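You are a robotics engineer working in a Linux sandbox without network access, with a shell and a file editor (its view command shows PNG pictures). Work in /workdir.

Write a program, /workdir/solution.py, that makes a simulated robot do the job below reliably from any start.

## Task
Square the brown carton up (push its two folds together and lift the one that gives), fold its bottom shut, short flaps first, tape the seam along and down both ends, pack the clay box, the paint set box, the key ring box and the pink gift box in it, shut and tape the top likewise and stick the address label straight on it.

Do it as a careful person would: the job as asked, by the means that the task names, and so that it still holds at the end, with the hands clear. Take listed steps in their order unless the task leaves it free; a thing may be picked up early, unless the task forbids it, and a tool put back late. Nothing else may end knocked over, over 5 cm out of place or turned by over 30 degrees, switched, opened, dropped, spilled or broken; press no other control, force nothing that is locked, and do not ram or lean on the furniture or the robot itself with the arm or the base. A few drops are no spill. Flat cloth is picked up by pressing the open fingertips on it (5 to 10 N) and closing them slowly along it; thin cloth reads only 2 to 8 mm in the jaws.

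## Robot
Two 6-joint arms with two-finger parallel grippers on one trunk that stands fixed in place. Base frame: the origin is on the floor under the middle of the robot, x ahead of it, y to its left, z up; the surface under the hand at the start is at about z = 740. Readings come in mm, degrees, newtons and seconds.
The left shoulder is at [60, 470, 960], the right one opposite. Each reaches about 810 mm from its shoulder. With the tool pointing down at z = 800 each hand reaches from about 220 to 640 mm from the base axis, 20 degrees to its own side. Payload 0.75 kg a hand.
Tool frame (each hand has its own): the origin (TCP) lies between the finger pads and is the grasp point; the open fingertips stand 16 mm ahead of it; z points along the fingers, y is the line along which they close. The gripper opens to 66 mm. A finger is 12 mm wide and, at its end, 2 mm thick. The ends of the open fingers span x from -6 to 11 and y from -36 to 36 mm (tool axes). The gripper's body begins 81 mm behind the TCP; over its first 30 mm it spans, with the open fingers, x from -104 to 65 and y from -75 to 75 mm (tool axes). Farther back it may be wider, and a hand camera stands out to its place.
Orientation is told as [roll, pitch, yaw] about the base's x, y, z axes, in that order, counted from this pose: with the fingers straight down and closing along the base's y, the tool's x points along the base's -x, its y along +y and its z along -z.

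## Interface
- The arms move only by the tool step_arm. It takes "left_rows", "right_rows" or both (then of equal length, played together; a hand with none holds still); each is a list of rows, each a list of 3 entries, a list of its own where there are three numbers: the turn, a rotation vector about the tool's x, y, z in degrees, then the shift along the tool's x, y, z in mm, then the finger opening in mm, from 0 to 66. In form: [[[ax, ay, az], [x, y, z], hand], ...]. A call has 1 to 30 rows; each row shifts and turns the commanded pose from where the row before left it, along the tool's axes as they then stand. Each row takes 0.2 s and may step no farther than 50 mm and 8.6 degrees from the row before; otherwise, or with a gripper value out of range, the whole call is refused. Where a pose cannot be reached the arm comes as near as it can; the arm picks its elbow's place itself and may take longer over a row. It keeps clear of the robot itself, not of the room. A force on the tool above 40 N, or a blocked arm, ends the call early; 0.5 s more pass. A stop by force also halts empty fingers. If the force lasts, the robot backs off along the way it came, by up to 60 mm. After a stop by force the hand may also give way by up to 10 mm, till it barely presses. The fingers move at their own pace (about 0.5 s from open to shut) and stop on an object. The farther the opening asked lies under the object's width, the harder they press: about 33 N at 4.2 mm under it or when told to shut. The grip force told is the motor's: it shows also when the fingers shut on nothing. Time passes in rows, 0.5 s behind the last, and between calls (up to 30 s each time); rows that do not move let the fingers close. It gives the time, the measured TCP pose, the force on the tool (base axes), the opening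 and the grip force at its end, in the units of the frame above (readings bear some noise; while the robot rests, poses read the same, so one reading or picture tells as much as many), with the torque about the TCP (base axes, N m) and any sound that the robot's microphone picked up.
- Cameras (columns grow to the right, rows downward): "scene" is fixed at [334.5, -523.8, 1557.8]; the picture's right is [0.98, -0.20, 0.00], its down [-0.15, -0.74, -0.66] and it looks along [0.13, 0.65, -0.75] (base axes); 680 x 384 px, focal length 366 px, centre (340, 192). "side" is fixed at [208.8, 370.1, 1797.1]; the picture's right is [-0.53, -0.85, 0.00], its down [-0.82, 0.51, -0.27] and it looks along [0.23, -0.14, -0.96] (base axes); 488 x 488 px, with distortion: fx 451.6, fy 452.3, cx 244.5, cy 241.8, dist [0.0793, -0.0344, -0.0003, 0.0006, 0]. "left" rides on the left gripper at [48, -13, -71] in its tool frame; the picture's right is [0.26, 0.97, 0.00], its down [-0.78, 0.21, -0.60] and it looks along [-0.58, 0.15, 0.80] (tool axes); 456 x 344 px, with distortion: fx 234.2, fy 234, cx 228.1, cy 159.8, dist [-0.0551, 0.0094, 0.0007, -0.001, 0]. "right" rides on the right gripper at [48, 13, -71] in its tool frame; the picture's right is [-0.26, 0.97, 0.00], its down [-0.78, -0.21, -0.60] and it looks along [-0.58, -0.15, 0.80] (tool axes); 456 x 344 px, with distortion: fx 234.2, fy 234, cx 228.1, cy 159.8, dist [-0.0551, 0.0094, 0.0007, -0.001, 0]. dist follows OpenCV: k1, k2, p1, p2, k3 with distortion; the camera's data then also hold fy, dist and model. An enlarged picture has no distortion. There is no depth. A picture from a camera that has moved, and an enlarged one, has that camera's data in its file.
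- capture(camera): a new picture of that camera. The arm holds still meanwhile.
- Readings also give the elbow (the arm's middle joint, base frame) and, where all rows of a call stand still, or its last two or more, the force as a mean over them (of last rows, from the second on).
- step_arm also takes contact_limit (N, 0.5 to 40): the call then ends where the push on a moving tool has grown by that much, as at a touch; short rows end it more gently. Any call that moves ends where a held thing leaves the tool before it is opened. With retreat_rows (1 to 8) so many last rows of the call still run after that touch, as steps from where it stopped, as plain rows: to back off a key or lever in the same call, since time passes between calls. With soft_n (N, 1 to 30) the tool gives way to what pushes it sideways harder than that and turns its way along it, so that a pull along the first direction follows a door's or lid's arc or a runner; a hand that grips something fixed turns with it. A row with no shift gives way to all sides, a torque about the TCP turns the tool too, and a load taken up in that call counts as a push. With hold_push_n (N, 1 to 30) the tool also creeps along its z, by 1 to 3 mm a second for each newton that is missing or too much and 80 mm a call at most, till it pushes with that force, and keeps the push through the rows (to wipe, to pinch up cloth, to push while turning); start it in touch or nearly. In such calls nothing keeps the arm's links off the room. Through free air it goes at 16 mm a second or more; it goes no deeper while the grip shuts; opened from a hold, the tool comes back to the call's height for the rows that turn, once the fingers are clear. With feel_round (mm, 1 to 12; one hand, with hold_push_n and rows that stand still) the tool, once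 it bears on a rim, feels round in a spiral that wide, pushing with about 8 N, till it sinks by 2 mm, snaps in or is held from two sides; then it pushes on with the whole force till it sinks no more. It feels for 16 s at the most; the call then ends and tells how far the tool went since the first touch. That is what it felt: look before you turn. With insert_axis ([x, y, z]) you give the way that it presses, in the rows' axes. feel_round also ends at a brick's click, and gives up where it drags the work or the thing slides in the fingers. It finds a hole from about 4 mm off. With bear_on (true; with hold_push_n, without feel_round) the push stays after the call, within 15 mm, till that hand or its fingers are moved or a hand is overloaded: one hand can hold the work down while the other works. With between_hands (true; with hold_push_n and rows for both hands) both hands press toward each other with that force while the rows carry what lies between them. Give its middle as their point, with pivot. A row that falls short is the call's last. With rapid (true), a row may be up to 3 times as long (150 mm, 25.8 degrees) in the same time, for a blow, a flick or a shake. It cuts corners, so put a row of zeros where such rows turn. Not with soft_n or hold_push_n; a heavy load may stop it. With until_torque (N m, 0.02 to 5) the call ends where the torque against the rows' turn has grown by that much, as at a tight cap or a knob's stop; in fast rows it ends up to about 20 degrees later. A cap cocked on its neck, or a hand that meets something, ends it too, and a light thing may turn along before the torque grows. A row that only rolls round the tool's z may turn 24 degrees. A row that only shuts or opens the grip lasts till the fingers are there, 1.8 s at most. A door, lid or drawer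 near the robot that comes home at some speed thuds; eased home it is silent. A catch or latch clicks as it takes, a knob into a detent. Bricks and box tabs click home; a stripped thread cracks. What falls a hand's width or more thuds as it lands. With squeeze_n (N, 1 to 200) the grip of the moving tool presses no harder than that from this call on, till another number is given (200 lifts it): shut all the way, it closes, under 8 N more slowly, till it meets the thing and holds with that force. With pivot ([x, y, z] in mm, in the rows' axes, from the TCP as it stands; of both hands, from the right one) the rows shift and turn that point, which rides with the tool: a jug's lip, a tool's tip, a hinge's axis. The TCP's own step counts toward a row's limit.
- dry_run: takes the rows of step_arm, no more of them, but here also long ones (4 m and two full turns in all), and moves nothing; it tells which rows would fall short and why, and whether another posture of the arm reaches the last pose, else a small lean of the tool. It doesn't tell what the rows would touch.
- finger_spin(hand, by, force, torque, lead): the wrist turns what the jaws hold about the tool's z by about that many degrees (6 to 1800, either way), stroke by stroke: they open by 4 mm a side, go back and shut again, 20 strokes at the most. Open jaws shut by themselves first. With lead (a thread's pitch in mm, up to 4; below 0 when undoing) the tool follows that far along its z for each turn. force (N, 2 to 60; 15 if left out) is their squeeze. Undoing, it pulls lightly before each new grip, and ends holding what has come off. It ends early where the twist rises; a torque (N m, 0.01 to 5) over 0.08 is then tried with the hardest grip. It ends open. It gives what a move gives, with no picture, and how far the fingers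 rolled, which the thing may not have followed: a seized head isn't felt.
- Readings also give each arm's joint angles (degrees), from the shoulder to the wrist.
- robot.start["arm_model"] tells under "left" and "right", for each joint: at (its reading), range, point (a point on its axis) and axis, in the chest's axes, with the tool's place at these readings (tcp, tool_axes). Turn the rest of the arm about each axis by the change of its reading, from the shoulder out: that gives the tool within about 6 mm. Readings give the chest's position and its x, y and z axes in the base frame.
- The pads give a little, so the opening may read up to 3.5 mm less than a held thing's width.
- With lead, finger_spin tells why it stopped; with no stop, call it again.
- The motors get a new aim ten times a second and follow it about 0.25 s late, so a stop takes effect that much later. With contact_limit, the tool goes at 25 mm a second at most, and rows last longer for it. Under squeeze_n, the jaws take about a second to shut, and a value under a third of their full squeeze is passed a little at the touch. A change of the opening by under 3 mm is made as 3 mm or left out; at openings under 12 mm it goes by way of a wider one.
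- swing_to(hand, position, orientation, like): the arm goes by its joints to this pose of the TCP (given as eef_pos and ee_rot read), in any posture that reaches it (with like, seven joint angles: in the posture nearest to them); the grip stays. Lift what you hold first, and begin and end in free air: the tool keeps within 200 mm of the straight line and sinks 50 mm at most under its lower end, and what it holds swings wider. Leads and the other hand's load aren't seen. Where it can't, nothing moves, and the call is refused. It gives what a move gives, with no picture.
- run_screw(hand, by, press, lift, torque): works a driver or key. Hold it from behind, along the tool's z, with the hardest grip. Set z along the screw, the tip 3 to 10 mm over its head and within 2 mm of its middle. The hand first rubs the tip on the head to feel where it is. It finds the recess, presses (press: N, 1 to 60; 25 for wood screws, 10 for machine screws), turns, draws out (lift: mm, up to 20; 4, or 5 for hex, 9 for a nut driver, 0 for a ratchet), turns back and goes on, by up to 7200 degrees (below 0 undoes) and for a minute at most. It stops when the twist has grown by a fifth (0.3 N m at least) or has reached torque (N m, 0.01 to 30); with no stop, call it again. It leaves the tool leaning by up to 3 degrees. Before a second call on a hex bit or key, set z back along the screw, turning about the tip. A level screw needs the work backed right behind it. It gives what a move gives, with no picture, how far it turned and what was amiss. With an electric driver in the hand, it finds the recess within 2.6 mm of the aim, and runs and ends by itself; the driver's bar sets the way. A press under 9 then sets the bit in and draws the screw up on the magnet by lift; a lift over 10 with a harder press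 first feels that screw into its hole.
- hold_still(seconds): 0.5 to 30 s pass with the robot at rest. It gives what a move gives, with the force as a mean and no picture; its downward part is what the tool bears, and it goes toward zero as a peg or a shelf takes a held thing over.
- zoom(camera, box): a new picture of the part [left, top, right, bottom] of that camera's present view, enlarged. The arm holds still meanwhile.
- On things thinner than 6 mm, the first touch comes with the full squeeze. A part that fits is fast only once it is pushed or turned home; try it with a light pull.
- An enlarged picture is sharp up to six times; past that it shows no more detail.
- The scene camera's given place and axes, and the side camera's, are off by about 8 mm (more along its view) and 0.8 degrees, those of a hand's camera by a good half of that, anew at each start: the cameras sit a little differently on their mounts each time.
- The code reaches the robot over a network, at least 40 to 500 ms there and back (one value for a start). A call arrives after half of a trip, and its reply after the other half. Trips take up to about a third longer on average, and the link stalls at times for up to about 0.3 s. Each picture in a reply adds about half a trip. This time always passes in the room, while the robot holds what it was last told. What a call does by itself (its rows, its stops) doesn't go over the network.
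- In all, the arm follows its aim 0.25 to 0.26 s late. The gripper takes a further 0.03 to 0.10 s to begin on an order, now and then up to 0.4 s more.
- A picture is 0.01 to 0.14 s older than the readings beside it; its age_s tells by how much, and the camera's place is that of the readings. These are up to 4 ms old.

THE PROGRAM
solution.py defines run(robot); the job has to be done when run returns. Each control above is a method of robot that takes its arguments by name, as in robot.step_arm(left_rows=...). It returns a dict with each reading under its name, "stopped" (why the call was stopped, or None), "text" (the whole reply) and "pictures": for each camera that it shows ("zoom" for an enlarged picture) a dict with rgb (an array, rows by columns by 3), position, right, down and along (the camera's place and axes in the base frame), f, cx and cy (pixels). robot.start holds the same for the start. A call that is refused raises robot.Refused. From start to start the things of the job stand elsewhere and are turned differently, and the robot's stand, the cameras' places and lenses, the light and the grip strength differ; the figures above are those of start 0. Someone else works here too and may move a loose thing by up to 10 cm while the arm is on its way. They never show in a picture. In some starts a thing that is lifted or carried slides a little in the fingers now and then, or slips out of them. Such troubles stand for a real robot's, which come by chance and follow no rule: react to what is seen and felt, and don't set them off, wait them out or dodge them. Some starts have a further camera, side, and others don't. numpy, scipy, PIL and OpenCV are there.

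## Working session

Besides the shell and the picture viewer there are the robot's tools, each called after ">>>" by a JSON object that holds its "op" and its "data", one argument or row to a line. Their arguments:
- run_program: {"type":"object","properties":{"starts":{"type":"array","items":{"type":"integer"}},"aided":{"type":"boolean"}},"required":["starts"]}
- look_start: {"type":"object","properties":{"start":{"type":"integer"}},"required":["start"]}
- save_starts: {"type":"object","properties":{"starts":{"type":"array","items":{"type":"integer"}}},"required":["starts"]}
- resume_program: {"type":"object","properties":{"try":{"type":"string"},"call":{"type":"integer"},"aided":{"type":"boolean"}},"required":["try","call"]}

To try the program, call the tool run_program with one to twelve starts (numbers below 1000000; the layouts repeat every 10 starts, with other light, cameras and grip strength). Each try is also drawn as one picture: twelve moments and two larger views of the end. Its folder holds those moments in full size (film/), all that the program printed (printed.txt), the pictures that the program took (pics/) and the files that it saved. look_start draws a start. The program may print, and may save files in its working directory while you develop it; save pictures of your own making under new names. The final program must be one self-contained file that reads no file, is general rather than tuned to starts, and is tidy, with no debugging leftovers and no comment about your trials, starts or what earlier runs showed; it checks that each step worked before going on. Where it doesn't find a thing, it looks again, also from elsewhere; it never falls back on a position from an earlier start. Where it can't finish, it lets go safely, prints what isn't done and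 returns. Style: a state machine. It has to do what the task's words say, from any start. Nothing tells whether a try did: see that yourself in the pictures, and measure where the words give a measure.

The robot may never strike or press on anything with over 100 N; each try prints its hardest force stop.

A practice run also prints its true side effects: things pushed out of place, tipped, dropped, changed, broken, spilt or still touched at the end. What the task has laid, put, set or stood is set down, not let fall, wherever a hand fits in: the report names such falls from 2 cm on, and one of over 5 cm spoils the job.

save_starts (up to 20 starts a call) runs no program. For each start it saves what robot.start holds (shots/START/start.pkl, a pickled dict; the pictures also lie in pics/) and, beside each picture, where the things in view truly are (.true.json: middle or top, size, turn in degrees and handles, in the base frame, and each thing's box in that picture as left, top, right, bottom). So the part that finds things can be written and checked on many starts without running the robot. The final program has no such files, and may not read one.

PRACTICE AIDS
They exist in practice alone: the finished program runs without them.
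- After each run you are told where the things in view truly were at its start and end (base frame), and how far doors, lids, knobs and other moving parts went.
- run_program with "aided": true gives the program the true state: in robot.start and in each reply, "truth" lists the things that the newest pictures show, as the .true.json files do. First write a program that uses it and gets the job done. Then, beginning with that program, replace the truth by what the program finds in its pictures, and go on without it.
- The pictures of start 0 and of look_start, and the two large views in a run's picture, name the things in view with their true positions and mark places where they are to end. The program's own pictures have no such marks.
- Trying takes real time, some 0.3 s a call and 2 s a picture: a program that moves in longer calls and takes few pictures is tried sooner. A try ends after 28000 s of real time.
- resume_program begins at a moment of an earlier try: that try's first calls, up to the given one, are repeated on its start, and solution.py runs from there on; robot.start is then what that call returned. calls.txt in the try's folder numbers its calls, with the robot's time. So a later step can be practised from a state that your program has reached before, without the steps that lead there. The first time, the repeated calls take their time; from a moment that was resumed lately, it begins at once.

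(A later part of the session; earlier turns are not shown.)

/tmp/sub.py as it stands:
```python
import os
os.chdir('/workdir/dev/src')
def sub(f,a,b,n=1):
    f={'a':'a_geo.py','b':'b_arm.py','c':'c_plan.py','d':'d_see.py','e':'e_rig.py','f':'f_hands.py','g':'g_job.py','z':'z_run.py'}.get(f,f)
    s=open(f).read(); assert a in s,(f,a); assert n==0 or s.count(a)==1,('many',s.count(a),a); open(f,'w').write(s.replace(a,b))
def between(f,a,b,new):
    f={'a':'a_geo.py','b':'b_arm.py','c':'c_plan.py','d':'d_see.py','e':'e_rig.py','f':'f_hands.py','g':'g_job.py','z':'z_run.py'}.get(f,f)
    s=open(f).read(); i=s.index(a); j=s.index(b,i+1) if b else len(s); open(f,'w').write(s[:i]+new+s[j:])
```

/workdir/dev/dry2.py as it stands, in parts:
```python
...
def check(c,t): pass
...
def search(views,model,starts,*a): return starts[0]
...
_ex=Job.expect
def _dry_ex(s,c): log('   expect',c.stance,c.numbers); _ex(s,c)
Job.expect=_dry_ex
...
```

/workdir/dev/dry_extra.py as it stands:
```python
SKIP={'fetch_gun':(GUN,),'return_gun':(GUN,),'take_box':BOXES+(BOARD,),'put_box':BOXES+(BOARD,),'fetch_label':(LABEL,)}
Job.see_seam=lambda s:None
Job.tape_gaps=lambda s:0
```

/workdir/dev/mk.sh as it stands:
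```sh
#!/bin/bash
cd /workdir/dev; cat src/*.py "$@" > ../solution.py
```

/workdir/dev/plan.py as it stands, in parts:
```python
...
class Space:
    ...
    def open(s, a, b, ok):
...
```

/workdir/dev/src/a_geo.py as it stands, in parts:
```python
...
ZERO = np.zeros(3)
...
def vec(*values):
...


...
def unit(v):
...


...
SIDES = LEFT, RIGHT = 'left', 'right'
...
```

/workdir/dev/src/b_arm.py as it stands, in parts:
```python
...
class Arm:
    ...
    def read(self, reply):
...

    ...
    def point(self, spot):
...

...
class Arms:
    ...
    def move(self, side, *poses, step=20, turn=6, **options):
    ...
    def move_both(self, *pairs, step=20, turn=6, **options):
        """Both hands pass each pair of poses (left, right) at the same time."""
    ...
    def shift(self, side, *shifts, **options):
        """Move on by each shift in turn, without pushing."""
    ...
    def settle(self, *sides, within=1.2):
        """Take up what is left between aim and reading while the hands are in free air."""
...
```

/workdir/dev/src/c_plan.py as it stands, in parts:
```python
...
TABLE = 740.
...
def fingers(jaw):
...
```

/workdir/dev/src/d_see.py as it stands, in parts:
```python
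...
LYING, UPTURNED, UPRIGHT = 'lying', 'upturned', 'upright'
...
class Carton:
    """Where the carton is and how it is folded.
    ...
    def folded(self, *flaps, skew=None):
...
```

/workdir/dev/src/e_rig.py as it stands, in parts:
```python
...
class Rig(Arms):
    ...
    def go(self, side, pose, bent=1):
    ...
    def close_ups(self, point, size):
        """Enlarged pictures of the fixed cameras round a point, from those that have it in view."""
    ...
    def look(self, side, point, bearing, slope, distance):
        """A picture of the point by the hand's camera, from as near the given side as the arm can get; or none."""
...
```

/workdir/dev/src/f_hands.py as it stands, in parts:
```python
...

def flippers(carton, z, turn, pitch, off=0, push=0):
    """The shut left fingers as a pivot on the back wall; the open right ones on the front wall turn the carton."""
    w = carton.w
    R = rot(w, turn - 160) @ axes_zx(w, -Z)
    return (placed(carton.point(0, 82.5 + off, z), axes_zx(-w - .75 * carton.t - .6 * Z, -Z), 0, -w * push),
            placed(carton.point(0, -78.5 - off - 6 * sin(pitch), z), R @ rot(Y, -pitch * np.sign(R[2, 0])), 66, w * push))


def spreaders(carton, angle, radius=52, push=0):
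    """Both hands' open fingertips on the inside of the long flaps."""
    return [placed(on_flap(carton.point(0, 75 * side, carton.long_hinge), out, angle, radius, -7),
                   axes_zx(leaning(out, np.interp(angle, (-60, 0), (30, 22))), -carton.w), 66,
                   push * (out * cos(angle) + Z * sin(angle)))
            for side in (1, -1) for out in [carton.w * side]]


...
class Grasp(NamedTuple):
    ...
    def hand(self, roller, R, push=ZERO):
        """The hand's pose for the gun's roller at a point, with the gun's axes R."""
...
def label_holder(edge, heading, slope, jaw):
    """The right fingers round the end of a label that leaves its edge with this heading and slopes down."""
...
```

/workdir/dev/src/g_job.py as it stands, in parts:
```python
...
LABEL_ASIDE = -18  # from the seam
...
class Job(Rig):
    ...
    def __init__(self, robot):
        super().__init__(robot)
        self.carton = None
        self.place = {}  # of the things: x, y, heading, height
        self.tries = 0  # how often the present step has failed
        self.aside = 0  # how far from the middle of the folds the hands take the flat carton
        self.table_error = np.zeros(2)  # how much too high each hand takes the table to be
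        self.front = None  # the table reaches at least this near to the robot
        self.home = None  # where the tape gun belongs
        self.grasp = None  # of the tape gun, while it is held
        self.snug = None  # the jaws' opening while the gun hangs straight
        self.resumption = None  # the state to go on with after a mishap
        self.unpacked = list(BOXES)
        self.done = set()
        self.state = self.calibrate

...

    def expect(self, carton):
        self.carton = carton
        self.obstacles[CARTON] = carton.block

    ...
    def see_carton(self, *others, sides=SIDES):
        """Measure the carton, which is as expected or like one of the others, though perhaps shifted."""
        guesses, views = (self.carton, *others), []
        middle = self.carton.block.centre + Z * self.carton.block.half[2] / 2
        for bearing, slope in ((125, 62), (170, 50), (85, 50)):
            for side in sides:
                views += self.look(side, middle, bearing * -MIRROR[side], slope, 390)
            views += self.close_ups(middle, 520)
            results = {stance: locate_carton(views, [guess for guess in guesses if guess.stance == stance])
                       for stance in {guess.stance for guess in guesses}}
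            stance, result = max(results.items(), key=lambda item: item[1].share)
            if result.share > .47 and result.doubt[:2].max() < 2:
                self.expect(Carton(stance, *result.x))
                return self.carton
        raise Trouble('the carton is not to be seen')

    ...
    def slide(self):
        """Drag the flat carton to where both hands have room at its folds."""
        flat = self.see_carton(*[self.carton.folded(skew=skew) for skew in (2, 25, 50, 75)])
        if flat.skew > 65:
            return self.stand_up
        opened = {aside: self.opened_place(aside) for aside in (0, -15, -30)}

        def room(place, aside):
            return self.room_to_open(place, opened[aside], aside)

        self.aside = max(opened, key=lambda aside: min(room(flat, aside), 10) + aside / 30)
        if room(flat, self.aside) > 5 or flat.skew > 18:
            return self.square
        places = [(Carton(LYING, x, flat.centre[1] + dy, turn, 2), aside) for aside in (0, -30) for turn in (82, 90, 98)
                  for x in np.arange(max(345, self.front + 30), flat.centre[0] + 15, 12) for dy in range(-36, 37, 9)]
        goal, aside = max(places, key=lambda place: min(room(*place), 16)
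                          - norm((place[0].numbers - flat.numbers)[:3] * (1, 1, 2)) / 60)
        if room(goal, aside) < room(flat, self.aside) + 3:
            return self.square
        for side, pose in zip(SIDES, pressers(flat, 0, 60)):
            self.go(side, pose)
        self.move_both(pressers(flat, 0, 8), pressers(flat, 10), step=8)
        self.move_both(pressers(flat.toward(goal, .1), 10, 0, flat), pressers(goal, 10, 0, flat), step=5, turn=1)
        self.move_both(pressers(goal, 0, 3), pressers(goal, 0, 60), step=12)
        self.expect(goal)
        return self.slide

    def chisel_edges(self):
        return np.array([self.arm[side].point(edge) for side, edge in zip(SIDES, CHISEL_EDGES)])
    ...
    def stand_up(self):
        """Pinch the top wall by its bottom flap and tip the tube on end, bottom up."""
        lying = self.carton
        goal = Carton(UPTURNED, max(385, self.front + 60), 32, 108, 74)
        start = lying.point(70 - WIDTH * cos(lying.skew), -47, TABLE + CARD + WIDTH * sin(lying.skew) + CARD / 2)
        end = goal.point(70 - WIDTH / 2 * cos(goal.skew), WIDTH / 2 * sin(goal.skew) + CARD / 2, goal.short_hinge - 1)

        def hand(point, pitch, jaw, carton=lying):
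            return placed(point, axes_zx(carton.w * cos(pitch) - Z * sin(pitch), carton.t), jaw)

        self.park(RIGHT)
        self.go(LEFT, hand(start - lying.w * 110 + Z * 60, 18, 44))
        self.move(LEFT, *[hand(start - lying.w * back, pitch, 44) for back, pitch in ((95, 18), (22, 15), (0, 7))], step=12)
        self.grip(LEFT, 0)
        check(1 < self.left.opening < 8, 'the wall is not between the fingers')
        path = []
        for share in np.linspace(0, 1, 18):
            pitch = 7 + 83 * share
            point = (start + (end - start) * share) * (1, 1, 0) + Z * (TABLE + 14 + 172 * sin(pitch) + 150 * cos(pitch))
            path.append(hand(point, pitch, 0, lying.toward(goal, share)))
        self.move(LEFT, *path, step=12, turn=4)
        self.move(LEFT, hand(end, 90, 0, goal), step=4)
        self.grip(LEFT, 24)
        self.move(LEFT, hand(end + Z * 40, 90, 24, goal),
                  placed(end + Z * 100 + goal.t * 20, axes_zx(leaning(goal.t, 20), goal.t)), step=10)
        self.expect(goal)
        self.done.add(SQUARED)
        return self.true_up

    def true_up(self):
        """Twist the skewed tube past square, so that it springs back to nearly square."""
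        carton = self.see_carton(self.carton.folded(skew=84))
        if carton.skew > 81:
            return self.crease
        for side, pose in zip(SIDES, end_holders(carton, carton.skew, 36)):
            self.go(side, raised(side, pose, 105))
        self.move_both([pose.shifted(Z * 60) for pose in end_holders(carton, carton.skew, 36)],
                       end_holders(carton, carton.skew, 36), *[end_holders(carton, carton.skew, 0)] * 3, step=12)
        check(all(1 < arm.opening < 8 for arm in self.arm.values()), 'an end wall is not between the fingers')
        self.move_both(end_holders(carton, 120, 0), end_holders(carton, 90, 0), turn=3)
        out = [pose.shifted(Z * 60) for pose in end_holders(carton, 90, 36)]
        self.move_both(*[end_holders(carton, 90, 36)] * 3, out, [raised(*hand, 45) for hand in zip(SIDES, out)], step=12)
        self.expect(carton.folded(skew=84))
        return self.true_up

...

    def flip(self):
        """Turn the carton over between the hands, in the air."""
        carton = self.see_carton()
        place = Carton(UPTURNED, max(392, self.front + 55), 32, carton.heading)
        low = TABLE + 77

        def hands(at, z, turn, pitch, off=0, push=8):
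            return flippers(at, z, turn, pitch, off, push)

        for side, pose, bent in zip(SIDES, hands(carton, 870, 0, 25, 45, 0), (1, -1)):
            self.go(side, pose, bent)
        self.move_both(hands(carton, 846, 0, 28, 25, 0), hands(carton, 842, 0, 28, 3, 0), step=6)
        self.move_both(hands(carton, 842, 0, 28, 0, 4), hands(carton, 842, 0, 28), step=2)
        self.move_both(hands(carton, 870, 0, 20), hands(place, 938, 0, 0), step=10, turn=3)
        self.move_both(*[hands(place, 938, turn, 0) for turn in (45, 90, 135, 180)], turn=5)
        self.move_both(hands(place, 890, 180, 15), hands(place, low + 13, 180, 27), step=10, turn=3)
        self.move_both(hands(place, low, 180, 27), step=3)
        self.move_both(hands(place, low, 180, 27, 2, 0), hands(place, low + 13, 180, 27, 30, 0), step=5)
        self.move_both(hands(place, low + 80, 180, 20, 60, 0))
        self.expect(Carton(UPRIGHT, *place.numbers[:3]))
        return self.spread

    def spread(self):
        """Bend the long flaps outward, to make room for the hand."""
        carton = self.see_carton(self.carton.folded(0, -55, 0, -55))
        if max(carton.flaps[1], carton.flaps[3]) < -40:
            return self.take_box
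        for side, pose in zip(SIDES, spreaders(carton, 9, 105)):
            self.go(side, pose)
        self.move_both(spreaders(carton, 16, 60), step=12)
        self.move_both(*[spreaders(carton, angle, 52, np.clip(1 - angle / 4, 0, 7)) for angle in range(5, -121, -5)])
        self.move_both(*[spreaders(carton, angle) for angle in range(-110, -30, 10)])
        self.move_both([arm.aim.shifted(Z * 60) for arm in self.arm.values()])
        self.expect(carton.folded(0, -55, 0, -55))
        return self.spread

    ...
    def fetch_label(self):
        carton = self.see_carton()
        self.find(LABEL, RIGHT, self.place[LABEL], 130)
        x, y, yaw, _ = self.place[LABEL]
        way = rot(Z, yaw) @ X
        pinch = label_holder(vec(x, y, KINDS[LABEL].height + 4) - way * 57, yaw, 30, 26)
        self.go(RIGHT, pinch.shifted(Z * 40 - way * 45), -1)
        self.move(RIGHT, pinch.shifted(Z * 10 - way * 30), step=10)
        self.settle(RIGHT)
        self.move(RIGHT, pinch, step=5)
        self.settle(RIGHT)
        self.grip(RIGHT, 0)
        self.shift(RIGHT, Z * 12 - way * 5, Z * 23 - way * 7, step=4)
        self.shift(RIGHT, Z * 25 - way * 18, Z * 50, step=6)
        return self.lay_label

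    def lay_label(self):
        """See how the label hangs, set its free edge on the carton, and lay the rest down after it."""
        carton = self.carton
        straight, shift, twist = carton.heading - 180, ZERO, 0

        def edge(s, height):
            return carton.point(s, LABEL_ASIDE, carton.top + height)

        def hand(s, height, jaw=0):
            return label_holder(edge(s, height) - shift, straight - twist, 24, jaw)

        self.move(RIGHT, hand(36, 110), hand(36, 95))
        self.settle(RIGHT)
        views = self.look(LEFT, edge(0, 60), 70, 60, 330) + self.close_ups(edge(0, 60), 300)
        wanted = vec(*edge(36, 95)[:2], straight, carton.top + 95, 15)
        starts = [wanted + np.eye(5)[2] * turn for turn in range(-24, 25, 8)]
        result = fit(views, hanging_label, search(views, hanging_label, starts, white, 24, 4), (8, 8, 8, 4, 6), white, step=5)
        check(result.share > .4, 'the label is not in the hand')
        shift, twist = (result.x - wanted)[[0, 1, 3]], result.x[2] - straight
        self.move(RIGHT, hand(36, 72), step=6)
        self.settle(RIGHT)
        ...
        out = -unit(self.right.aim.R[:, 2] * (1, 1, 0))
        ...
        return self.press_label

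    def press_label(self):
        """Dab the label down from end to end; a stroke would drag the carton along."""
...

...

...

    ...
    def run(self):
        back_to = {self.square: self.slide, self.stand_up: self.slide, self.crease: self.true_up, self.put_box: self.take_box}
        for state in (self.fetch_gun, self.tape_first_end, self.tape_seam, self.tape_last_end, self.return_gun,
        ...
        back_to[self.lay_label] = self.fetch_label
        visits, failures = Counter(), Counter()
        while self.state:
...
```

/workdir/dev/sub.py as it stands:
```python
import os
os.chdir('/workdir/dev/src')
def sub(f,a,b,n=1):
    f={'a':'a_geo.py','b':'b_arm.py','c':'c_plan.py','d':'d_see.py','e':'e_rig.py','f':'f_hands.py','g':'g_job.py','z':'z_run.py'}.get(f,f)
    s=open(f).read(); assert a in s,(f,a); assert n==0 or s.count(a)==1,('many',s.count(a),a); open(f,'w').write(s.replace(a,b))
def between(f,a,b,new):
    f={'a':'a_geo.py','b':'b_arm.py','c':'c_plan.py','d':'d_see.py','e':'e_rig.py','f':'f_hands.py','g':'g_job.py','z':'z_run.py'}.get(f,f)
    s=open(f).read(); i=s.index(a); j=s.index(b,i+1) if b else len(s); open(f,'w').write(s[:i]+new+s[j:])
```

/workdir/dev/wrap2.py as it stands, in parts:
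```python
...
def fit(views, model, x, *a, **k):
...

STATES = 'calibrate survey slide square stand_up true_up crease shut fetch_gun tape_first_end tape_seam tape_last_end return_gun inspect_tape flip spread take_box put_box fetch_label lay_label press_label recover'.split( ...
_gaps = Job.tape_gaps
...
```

```bash
cd /workdir/runs; grep -H "share 0.2[56]" 102_start3*/log.txt | cut -c1-200; for s in 30 34 37; do awk '/STATE flip/{f=1} /STATE spread/{if(f){exit}} f' 102_start$s/log.txt | grep " L1" | cut -c1-150; done
```

```text
102_start36/log.txt:6    fit 2 [442.4  94.9  88.2   2. ] doubt [0.7 0.9 0.3 0. ] share 0.25 86
102_start38/log.txt:6    fit 2 [387.1 118.7  90.1   2. ] doubt [0.6 0.9 0.3 0. ] share 0.26 105
251   L1676 l e[-3.8 -4.7  0.9] o0.0 F[ 5 -4 -1] q[83 53] r e[ 0.5 -1.8 -2.1] o65.8 F[-5 -4  3] q[134 -42]
252   L1677 l e[-3.3 -2.4 -1. ] o0.0 F[16  0  0] q[84 53] r e[-1.2 -2.4 -3.3] o65.8 F[-10 -11   4] q[133 -41]
253   L1678 l e[-2.6 -4.5 -1.3] o0.0 F[15  0 -6] q[98 58] r e[-2.2 -1.8 -4.1] o65.8 F[ -7 -12   5] q[129 -64]
255   L1679 l e[-3.  -2.4 -0.7] o0.0 F[12  2  0] q[98 58] r e[-4.8  2.4 -3.4] o65.9 F[-8 -9  2] q[129 -64]
256   L1680 l e[-5.3 -5.1  0.3] o0.0 F[-1 10  3] q[100  57] r e[-3.6 -1.5 -3.5] o65.8 F[-10 -11   4] q[125 -39]
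257   L1681 l e[-5.7 -5.1 -0.8] o0.0 F[-1 10  4] q[99 57] r e[-3.  -1.  -2.8] o65.8 F[ -9 -11   5] q[125 -40]
258   L1682 l e[-6.1 -6.8 -2.5] o0.0 F[ 0  0 -6] q[97 59] r e[ 0.3 -0.5 -1. ] o65.8 F[ 4  5 -8] q[131 -43]
259   L1683 l e[-6.  -7.6 -2.4] o0.0 F[ 0 -1 -6] q[94 63] r e[ 1.8 -0.3 -1.7] o65.8 F[ 4  5 -6] q[140 -45]
250   L1676 l e[-1.5 -1.8  3.1] o0.0 F[ 6 -2  0] q[82 53] r e[-0.3 -0.2 -1.2] o65.8 F[-4 -4  3] q[134 -42]
251   L1677 l e[-2.  -1.4  2.2] o0.0 F[12  2 -2] q[83 53] r e[-2.1 -1.2 -3.3] o65.8 F[-10  -9   5] q[134 -42]
252   L1678 l e[-1.5 -0.9 -1.5] o0.0 F[15 -1 -5] q[98 59] r e[-0.6  0.4 -3.9] o65.8 F[ -7 -12   5] q[130 -64]
254   L1679 l e[-3.4 -0.3  0.4] o0.0 F[12  1 -4] q[98 59] r e[-3.3  2.4 -2.6] o65.9 F[-7 -7  2] q[129 -65]
255   L1680 l e[-5.1 -2.1  1.7] o0.0 F[-4  9  4] q[100  57] r e[-2.6 -1.2 -2.1] o65.8 F[ -9 -10   4] q[126 -40]
256   L1681 l e[-5.5 -2.8  1.4] o0.0 F[-2 10  4] q[99 57] r e[-1.8 -1.  -0.7] o65.8 F[-7 -9  6] q[126 -42]
257   L1682 l e[-1.9 -0.1 -1. ] o0.0 F[-1  0 -7] q[97 59] r e[ 0.8  0.1 -0.4] o65.8 F[ 4  5 -9] q[132 -44]
258   L1683 l e[-3.5 -0.4 -1.6] o0.0 F[ 0  0 -6] q[95 63] r e[1.6 0.8 1.5] o65.8 F[ 5  5 -6] q[141 -45]
264   L1676 l e[ 0.4 -2.2  2.4] o0.0 F[ 8 -3 -2] q[81 54] r e[-2.   0.5 -2. ] o65.8 F[-4 -5  5] q[134 -42]
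265   L1677 l e[-1.8 -3.1  1.9] o0.0 F[13  0 -5] q[82 54] r e[-2.4 -0.2 -2.6] o65.8 F[-9 -9  3] q[134 -41]
266   L1678 l e[-1.8 -3.9 -0.7] o0.0 F[15  0 -6] q[97 59] r e[-2.1 -1.6 -3.4] o65.8 F[ -8 -11   4] q[130 -64]
268   L1679 l e[-2.7 -2.8  0. ] o0.0 F[11  1  1] q[97 59] r e[-2.9  1.2 -4.4] o65.8 F[-6 -7  0] q[129 -64]
269   L1680 l e[-3.9 -3.7  4.3] o0.0 F[-2  9  5] q[99 57] r e[-0.6 -0.7 -0.7] o65.9 F[-10 -13   6] q[125 -39]
270   L1681 l e[-3.6 -4.9  2.3] o0.0 F[-4  9  4] q[98 57] r e[-1.  -0.7 -1.2] o65.8 F[ -9 -10   5] q[125 -41]
271   L1682 l e[-2.  -1.7 -1.8] o0.0 F[-1 -1 -7] q[96 60] r e[ 0.5  0.2 -1. ] o65.8 F[ 4  6 -8] q[132 -43]
272   L1683 l e[ 0.1 -2.2 -0.4] o0.0 F[ 0 -1 -7] q[93 64] r e[ 3.1  2.9 -1.6] o65.8 F[ 5  7 -6] q[140 -45]
```

```bash
cd /workdir/dev; python - <<'E'
exec(open('/workdir/dev/sub.py').read())
sub('g','''        guesses, views = (self.carton, *others), []
''','''        guesses, views = (self.carton, *others, *self.or_else), []
''')
sub('g','''        for bearing, slope in ((125, 62), (170, 50), (85, 50)):
''','''        for bearing, slope, enough in ((125, 62, .53), (170, 50, .47), (85, 50, .42)):
''')
sub('g','if result.share > .47 and','if result.share > enough and')
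sub('g','''    def expect(self, carton):
        self.carton = carton
''','''    def expect(self, carton, *or_else):
        self.carton, self.or_else = carton, or_else
''')
sub('g','''        self.carton = None
''','''        self.carton = None
        self.or_else = ()  # how the carton lies if it has not been stood up
''')
sub('g','''        check(1 < self.left.opening < 8, 'the wall is not between the fingers')
        path = []
''','''        check(1 < self.left.opening < 8, 'the wall is not between the fingers')
        self.expect(goal, lying, lying.folded(skew=35))
        path = []
''')
sub('g','''        self.expect(goal)
        self.done.add(SQUARED)
        return self.true_up
''','''        return self.true_up
''')
sub('g','''        if carton.skew > 81:
            return self.crease
''','''        if carton.stance == LYING:
            return self.slide
        if carton.skew > 81:
            self.done.add(SQUARED)
            return self.crease
''')
between('g','    def flip(self','    def spread','''    def flip(self):
        """Turn the carton over between the hands, in the air."""
        carton = self.see_carton()
        place = Carton(UPTURNED, max(392, self.front + 55), 32, carton.heading)
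        low = TABLE + 77

        def check_hold():
            left, right = (arm.pose.p - arm.aim.p for arm in (self.left, self.right))
            check((right - left) @ carton.w < 13, 'the carton is not between the hands')

        for side, pose, bent in zip(SIDES, flippers(carton, 870, 0, 25, 45, 0), (1, -1)):
            self.go(side, pose, bent)
        self.move_both(flippers(carton, 846, 0, 28, 25, 0), flippers(carton, 842, 0, 28, 3, 0), step=6)
        self.move_both(flippers(carton, 842, 0, 28, 0, 4), flippers(carton, 842, 0, 28), step=2)
        self.move_both(flippers(carton, 870, 0, 20), flippers(place, 938, 0, 0), step=10, turn=3)
        check_hold()
        self.expect(Carton(UPRIGHT, *place.numbers[:3]))
        self.move_both(*[flippers(place, 938, turn, 0) for turn in (45, 90, 135, 180)], turn=5)
        check_hold()
        self.move_both(flippers(place, 890, 180, 15), flippers(place, low + 13, 180, 27), step=10, turn=3)
        self.move_both(flippers(place, low, 180, 27), step=3)
        self.move_both(flippers(place, low, 180, 27, 2, 0), flippers(place, low + 13, 180, 27, 30, 0), step=5)
        self.move_both(flippers(place, low + 80, 180, 20, 60, 0))
        return self.spread

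''')
sub('f','def flippers(carton, z, turn, pitch, off=0, push=0):','def flippers(carton, z, turn, pitch, off=0, push=8):')
sub('g','''        """Bend the long flaps outward, to make room for the hand."""
''','''        """Bend the long flaps outward, to make room for the hand."""
        if self.carton.stance == UPTURNED:
            return self.flip
''')
between('g','    def lay_label(self','    def press_label','''    def label_hand(self, s, height, jaw=0):
        """The right hand's pose with the label's held edge at this place over the carton."""
        carton, (shift, twist) = self.carton, self.label_error
        return label_holder(carton.point(s, LABEL_ASIDE, carton.top + height) - shift, carton.heading - 180 - twist, 24, jaw)

    def see_label(self):
        """Measure how the label hangs from the fingers."""
        carton, self.label_error = self.carton, (ZERO, 0)
        self.move(RIGHT, self.label_hand(36, 110), self.label_hand(36, 95))
        self.settle(RIGHT)
        middle = carton.point(0, LABEL_ASIDE, carton.top + 60)
        views = self.look(LEFT, middle, 70, 60, 330) + self.close_ups(middle, 300)
        wanted = vec(*carton.point(36, LABEL_ASIDE, 0)[:2], carton.heading - 180, carton.top + 95, 15)
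        starts = [wanted + np.eye(5)[2] * turn for turn in range(-24, 25, 8)]
        result = fit(views, hanging_label, search(views, hanging_label, starts, white, 24, 4), (8, 8, 8, 4, 6), white, step=5)
        check(result.share > .4, 'the label is not in the hand')
        self.label_error = (result.x - wanted)[[0, 1, 3]], (result.x - wanted)[2]
        self.move(RIGHT, self.label_hand(36, 72), step=6)
        self.settle(RIGHT)
        return self.lay_label

    def lay_label(self):
        """Set the label's free edge on the carton, and lay the rest down after it."""
        stops = (38, 58), (44, 42), (50, 28), (53, 14), *[(54, 14, 14)] * 3
        self.move(RIGHT, *[self.label_hand(*stop) for stop in stops], step=5)
        out = -unit(self.right.aim.R[:, 2] * (1, 1, 0))
        self.shift(RIGHT, out * 22 + Z * 6, out * 10 + Z * 20, step=6)
        return self.press_label

''')
sub('g','''        self.shift(RIGHT, Z * 25 - way * 18, Z * 50, step=6)
        return self.lay_label''','''        self.shift(RIGHT, Z * 25 - way * 18, Z * 50, step=6)
        return self.see_label''')
sub('g','''        self.resumption = None''','''        self.label_error = None  # how far the label in the hand is shifted and turned
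        self.resumption = None''')
between('g','        back_to = {self.square','        visits, failures','''        back_to = {self.square: self.slide, self.stand_up: self.true_up, self.crease: self.true_up, self.flip: self.spread,
                   self.put_box: self.take_box, self.see_label: self.fetch_label, self.lay_label: self.press_label}
        back_to.update(dict.fromkeys((self.fetch_gun, self.tape_first_end, self.tape_seam, self.tape_last_end,
                                      self.return_gun, self.inspect_tape), self.shut))
''')
sub('../wrap2.py','fetch_label lay_label','fetch_label see_label lay_label')
E
./mk.sh wrap.py wrap2.py; for s in 0 5 8; do python dry2.py $s & done; wait
```

```text
CRASH TypeError('_dry_ex() takes 2 positional arguments but 4 were given')
ended in stand_up
  stand_up left room 5 room0@1439 [290  49 894];
0 calls 41 cpu 5
CRASH TypeError('_dry_ex() takes 2 positional arguments but 4 were given')
ended in stand_up
  square left room -1 clay box@1414 [385 207 752];
  square right room 6 address label@1414 [ 336 -142  769];
  stand_up left room 5 room0@1439 [290  33 894];
8 calls 41 cpu 5
CRASH TypeError('_dry_ex() takes 2 positional arguments but 4 were given')
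ended in stand_up
  slide right joint 11 @1371 [480 -80 765];
  square left room 3 pink gift box@1419 [389 217 757];
  stand_up left room 9 room0@1439 [288  49 894];
5 calls 41 cpu 5
```

```bash
cd /workdir/dev; sed -i "s/def _dry_ex(s,c): log('   expect',c.stance,c.numbers); _ex(s,c)/def _dry_ex(s,c,*o): log('   expect',c.stance,c.numbers); _ex(s,c,*o)/" dry2.py; sed -n 1414p ../solution.py; for s in 0 5 8; do python dry2.py $s > /tmp/d$s.txt; cat /tmp/d$s.txt; grep "expect lying" /tmp/dry/log.txt; done
```

```text
            self.part_walls()
Not done: square the carton up; shut and tape its bottom; pack the boxes; shut and tape its top; stick the label on
ended in true_up
  stand_up left room 5 room0@1439 [290  49 894];
0 calls 193 cpu 6
4    expect lying [430. 100.  90.   2.   0.   0.   0.   0.]
14    expect lying [430. 100.  90.   2.   0.   0.   0.   0.]
19    expect lying [429. 100.  82.   2.   0.   0.   0.   0.]
21    expect lying [429. 100.  82.   2.   0.   0.   0.   0.]
35    expect lying [395.5  20.   90.   74.    0.    0.    0.    0. ]
37    expect lying [395.5  20.   90.   74.    0.    0.    0.    0. ]
48    expect lying [395.5  20.   90.   74.    0.    0.    0.    0. ]
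50    expect lying [395.5  20.   90.   74.    0.    0.    0.    0. ]
61    expect lying [395.5  20.   90.   74.    0.    0.    0.    0. ]
63    expect lying [395.5  20.   90.   74.    0.    0.    0.    0. ]
74    expect lying [395.5  20.   90.   74.    0.    0.    0.    0. ]
76    expect lying [395.5  20.   90.   74.    0.    0.    0.    0. ]
87    expect lying [395.5  20.   90.   74.    0.    0.    0.    0. ]
89    expect lying [395.5  20.   90.   74.    0.    0.    0.    0. ]
100    expect lying [395.5  20.   90.   74.    0.    0.    0.    0. ]
102    expect lying [395.5  20.   90.   74.    0.    0.    0.    0. ]
113    expect lying [395.5  20.   90.   74.    0.    0.    0.    0. ]
115    expect lying [395.5  20.   90.   74.    0.    0.    0.    0. ]
126    expect lying [395.5  20.   90.   74.    0.    0.    0.    0. ]
128    expect lying [395.5  20.   90.   74.    0.    0.    0.    0. ]
139    expect lying [395.5  20.   90.   74.    0.    0.    0.    0. ]
141    expect lying [395.5  20.   90.   74.    0.    0.    0.    0. ]
152    expect lying [395.5  20.   90.   74.    0.    0.    0.    0. ]
154    expect lying [395.5  20.   90.   74.    0.    0.    0.    0. ]
165    expect lying [395.5  20.   90.   74.    0.    0.    0.    0. ]
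167    expect lying [395.5  20.   90.   74.    0.    0.    0.    0. ]
178    expect lying [395.5  20.   90.   74.    0.    0.    0.    0. ]
180    expect lying [395.5  20.   90.   74.    0.    0.    0.    0. ]
191    expect lying [395.5  20.   90.   74.    0.    0.    0.    0. ]
All done.
ended in press_label
  slide right joint 11 @1371 [480 -80 765];
  square left room 3 pink gift box@1419 [389 217 757];
  stand_up left q3 38 @1451 [470 102 968]; room 9 room0@1439 [288  49 894];
  crease right q3 43 @1486 [541 -58 910];
  fetch_gun right q5 15 @1581 [ 538 -187 1267]; joint 5 @1572 [ 456 -422  762];
  tape_first_end right q5 18 @1616 [ 550 -194 1192];
  tape_seam right q5 14 @1630 [ 413  -20 1119]; other -4 @1635 [ 271  103 1101];
  tape_seam left other -11 @1633 [440 -13 938];
  return_gun right q5 15 @1650 [ 537 -196 1188]; joint 4 @1660 [ 454 -422  846];
  flip right joint 11 @1701 [351 -41 938]; wrist 909 @1707 [352 -44 824];
  spread left q3 43 @1724 [480 118 962];
  spread right q5 17 @1722 [327 -71 841];
  take_box left room 0 room2@1750 [461 574 816];
  fetch_label right room 0 tape gun@1795 [ 455 -266  822];
5 calls 343 cpu 9
4    expect lying [480. 100.  90.   2.   0.   0.   0.   0.]
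14    expect lying [480. 100.  90.   2.   0.   0.   0.   0.]
19    expect lying [409.5 127.   90.    2.    0.    0.    0.    0. ]
21    expect lying [409.5 127.   90.    2.    0.    0.    0.    0. ]
35    expect lying [445.5  20.   90.   74.    0.    0.    0.    0. ]
37    expect lying [445.5  20.   90.   74.    0.    0.    0.    0. ]
All done.
ended in press_label
  square left room -1 clay box@1414 [385 207 752];
  square right room 6 address label@1414 [ 336 -142  769];
  stand_up left room 5 room0@1439 [290  33 894];
  fetch_gun right q5 15 @1581 [ 538 -187 1267]; joint 6 @1572 [ 356 -422  762];
  tape_first_end right q5 18 @1616 [ 550 -194 1192];
  tape_seam right q5 14 @1630 [ 414  -23 1119]; other -4 @1635 [ 267  103 1101];
  tape_seam left other -11 @1633 [436 -13 938];
  return_gun right q5 15 @1650 [ 537 -196 1188]; joint 7 @1660 [ 354 -422  806];
  flip right joint 10 @1701 [333 -41 938]; wrist 909 @1707 [334 -44 824];
  spread right q5 16 @1722 [309 -70 837];
  take_box left q5 19 @1756 [402 451 774];
  fetch_label right room 0 room0@1793 [ 322 -266  845]; wrist 907 @1795 [ 360 -266  820];
8 calls 343 cpu 9
4    expect lying [380. 100.  90.   2.   0.   0.   0.   0.]
14    expect lying [380. 100.  90.   2.   0.   0.   0.   0.]
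19    expect lying [369.  91.  82.   2.   0.   0.   0.   0.]
21    expect lying [369.  91.  82.   2.   0.   0.   0.   0.]
35    expect lying [395.   4.  90.  74.   0.   0.   0.   0.]
37    expect lying [395.   4.  90.  74.   0.   0.   0.   0.]
```

```bash
cd /workdir/dev; python - <<'E'
exec(open('/workdir/dev/sub.py').read())
sub('g','''                       for stance in {guess.stance for guess in guesses}}
            stance, result = max(results.items(), key=lambda item: item[1].share)
''','''                       for stance in {guess.stance for guess in guesses}}
            stance, result = max(results.items(), key=lambda item: item[1].share + .05 * (item[0] == self.carton.stance))
''')
E
./mk.sh wrap.py wrap2.py; python dry2.py 0
```

```text
All done.
ended in press_label
  stand_up left room 5 room0@1439 [290  49 894];
  fetch_gun right q5 15 @1581 [ 538 -187 1267]; joint 4 @1572 [ 406 -422  762];
  tape_first_end right q5 18 @1616 [ 550 -194 1192];
  tape_seam right q5 14 @1630 [ 414  -23 1119]; other -4 @1635 [ 267  103 1101];
  tape_seam left other -11 @1633 [436 -13 938];
  return_gun right q5 15 @1650 [ 537 -196 1188]; joint 5 @1660 [ 404 -422  786];
  flip right joint 10 @1701 [333 -41 938]; wrist 909 @1707 [334 -44 824];
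  spread right q5 16 @1722 [309 -70 837];
  fetch_label right room 0 tape gun@1795 [ 405 -266  822]; wrist 907 @1795 [ 410 -266  820];
0 calls 343 cpu 7
```

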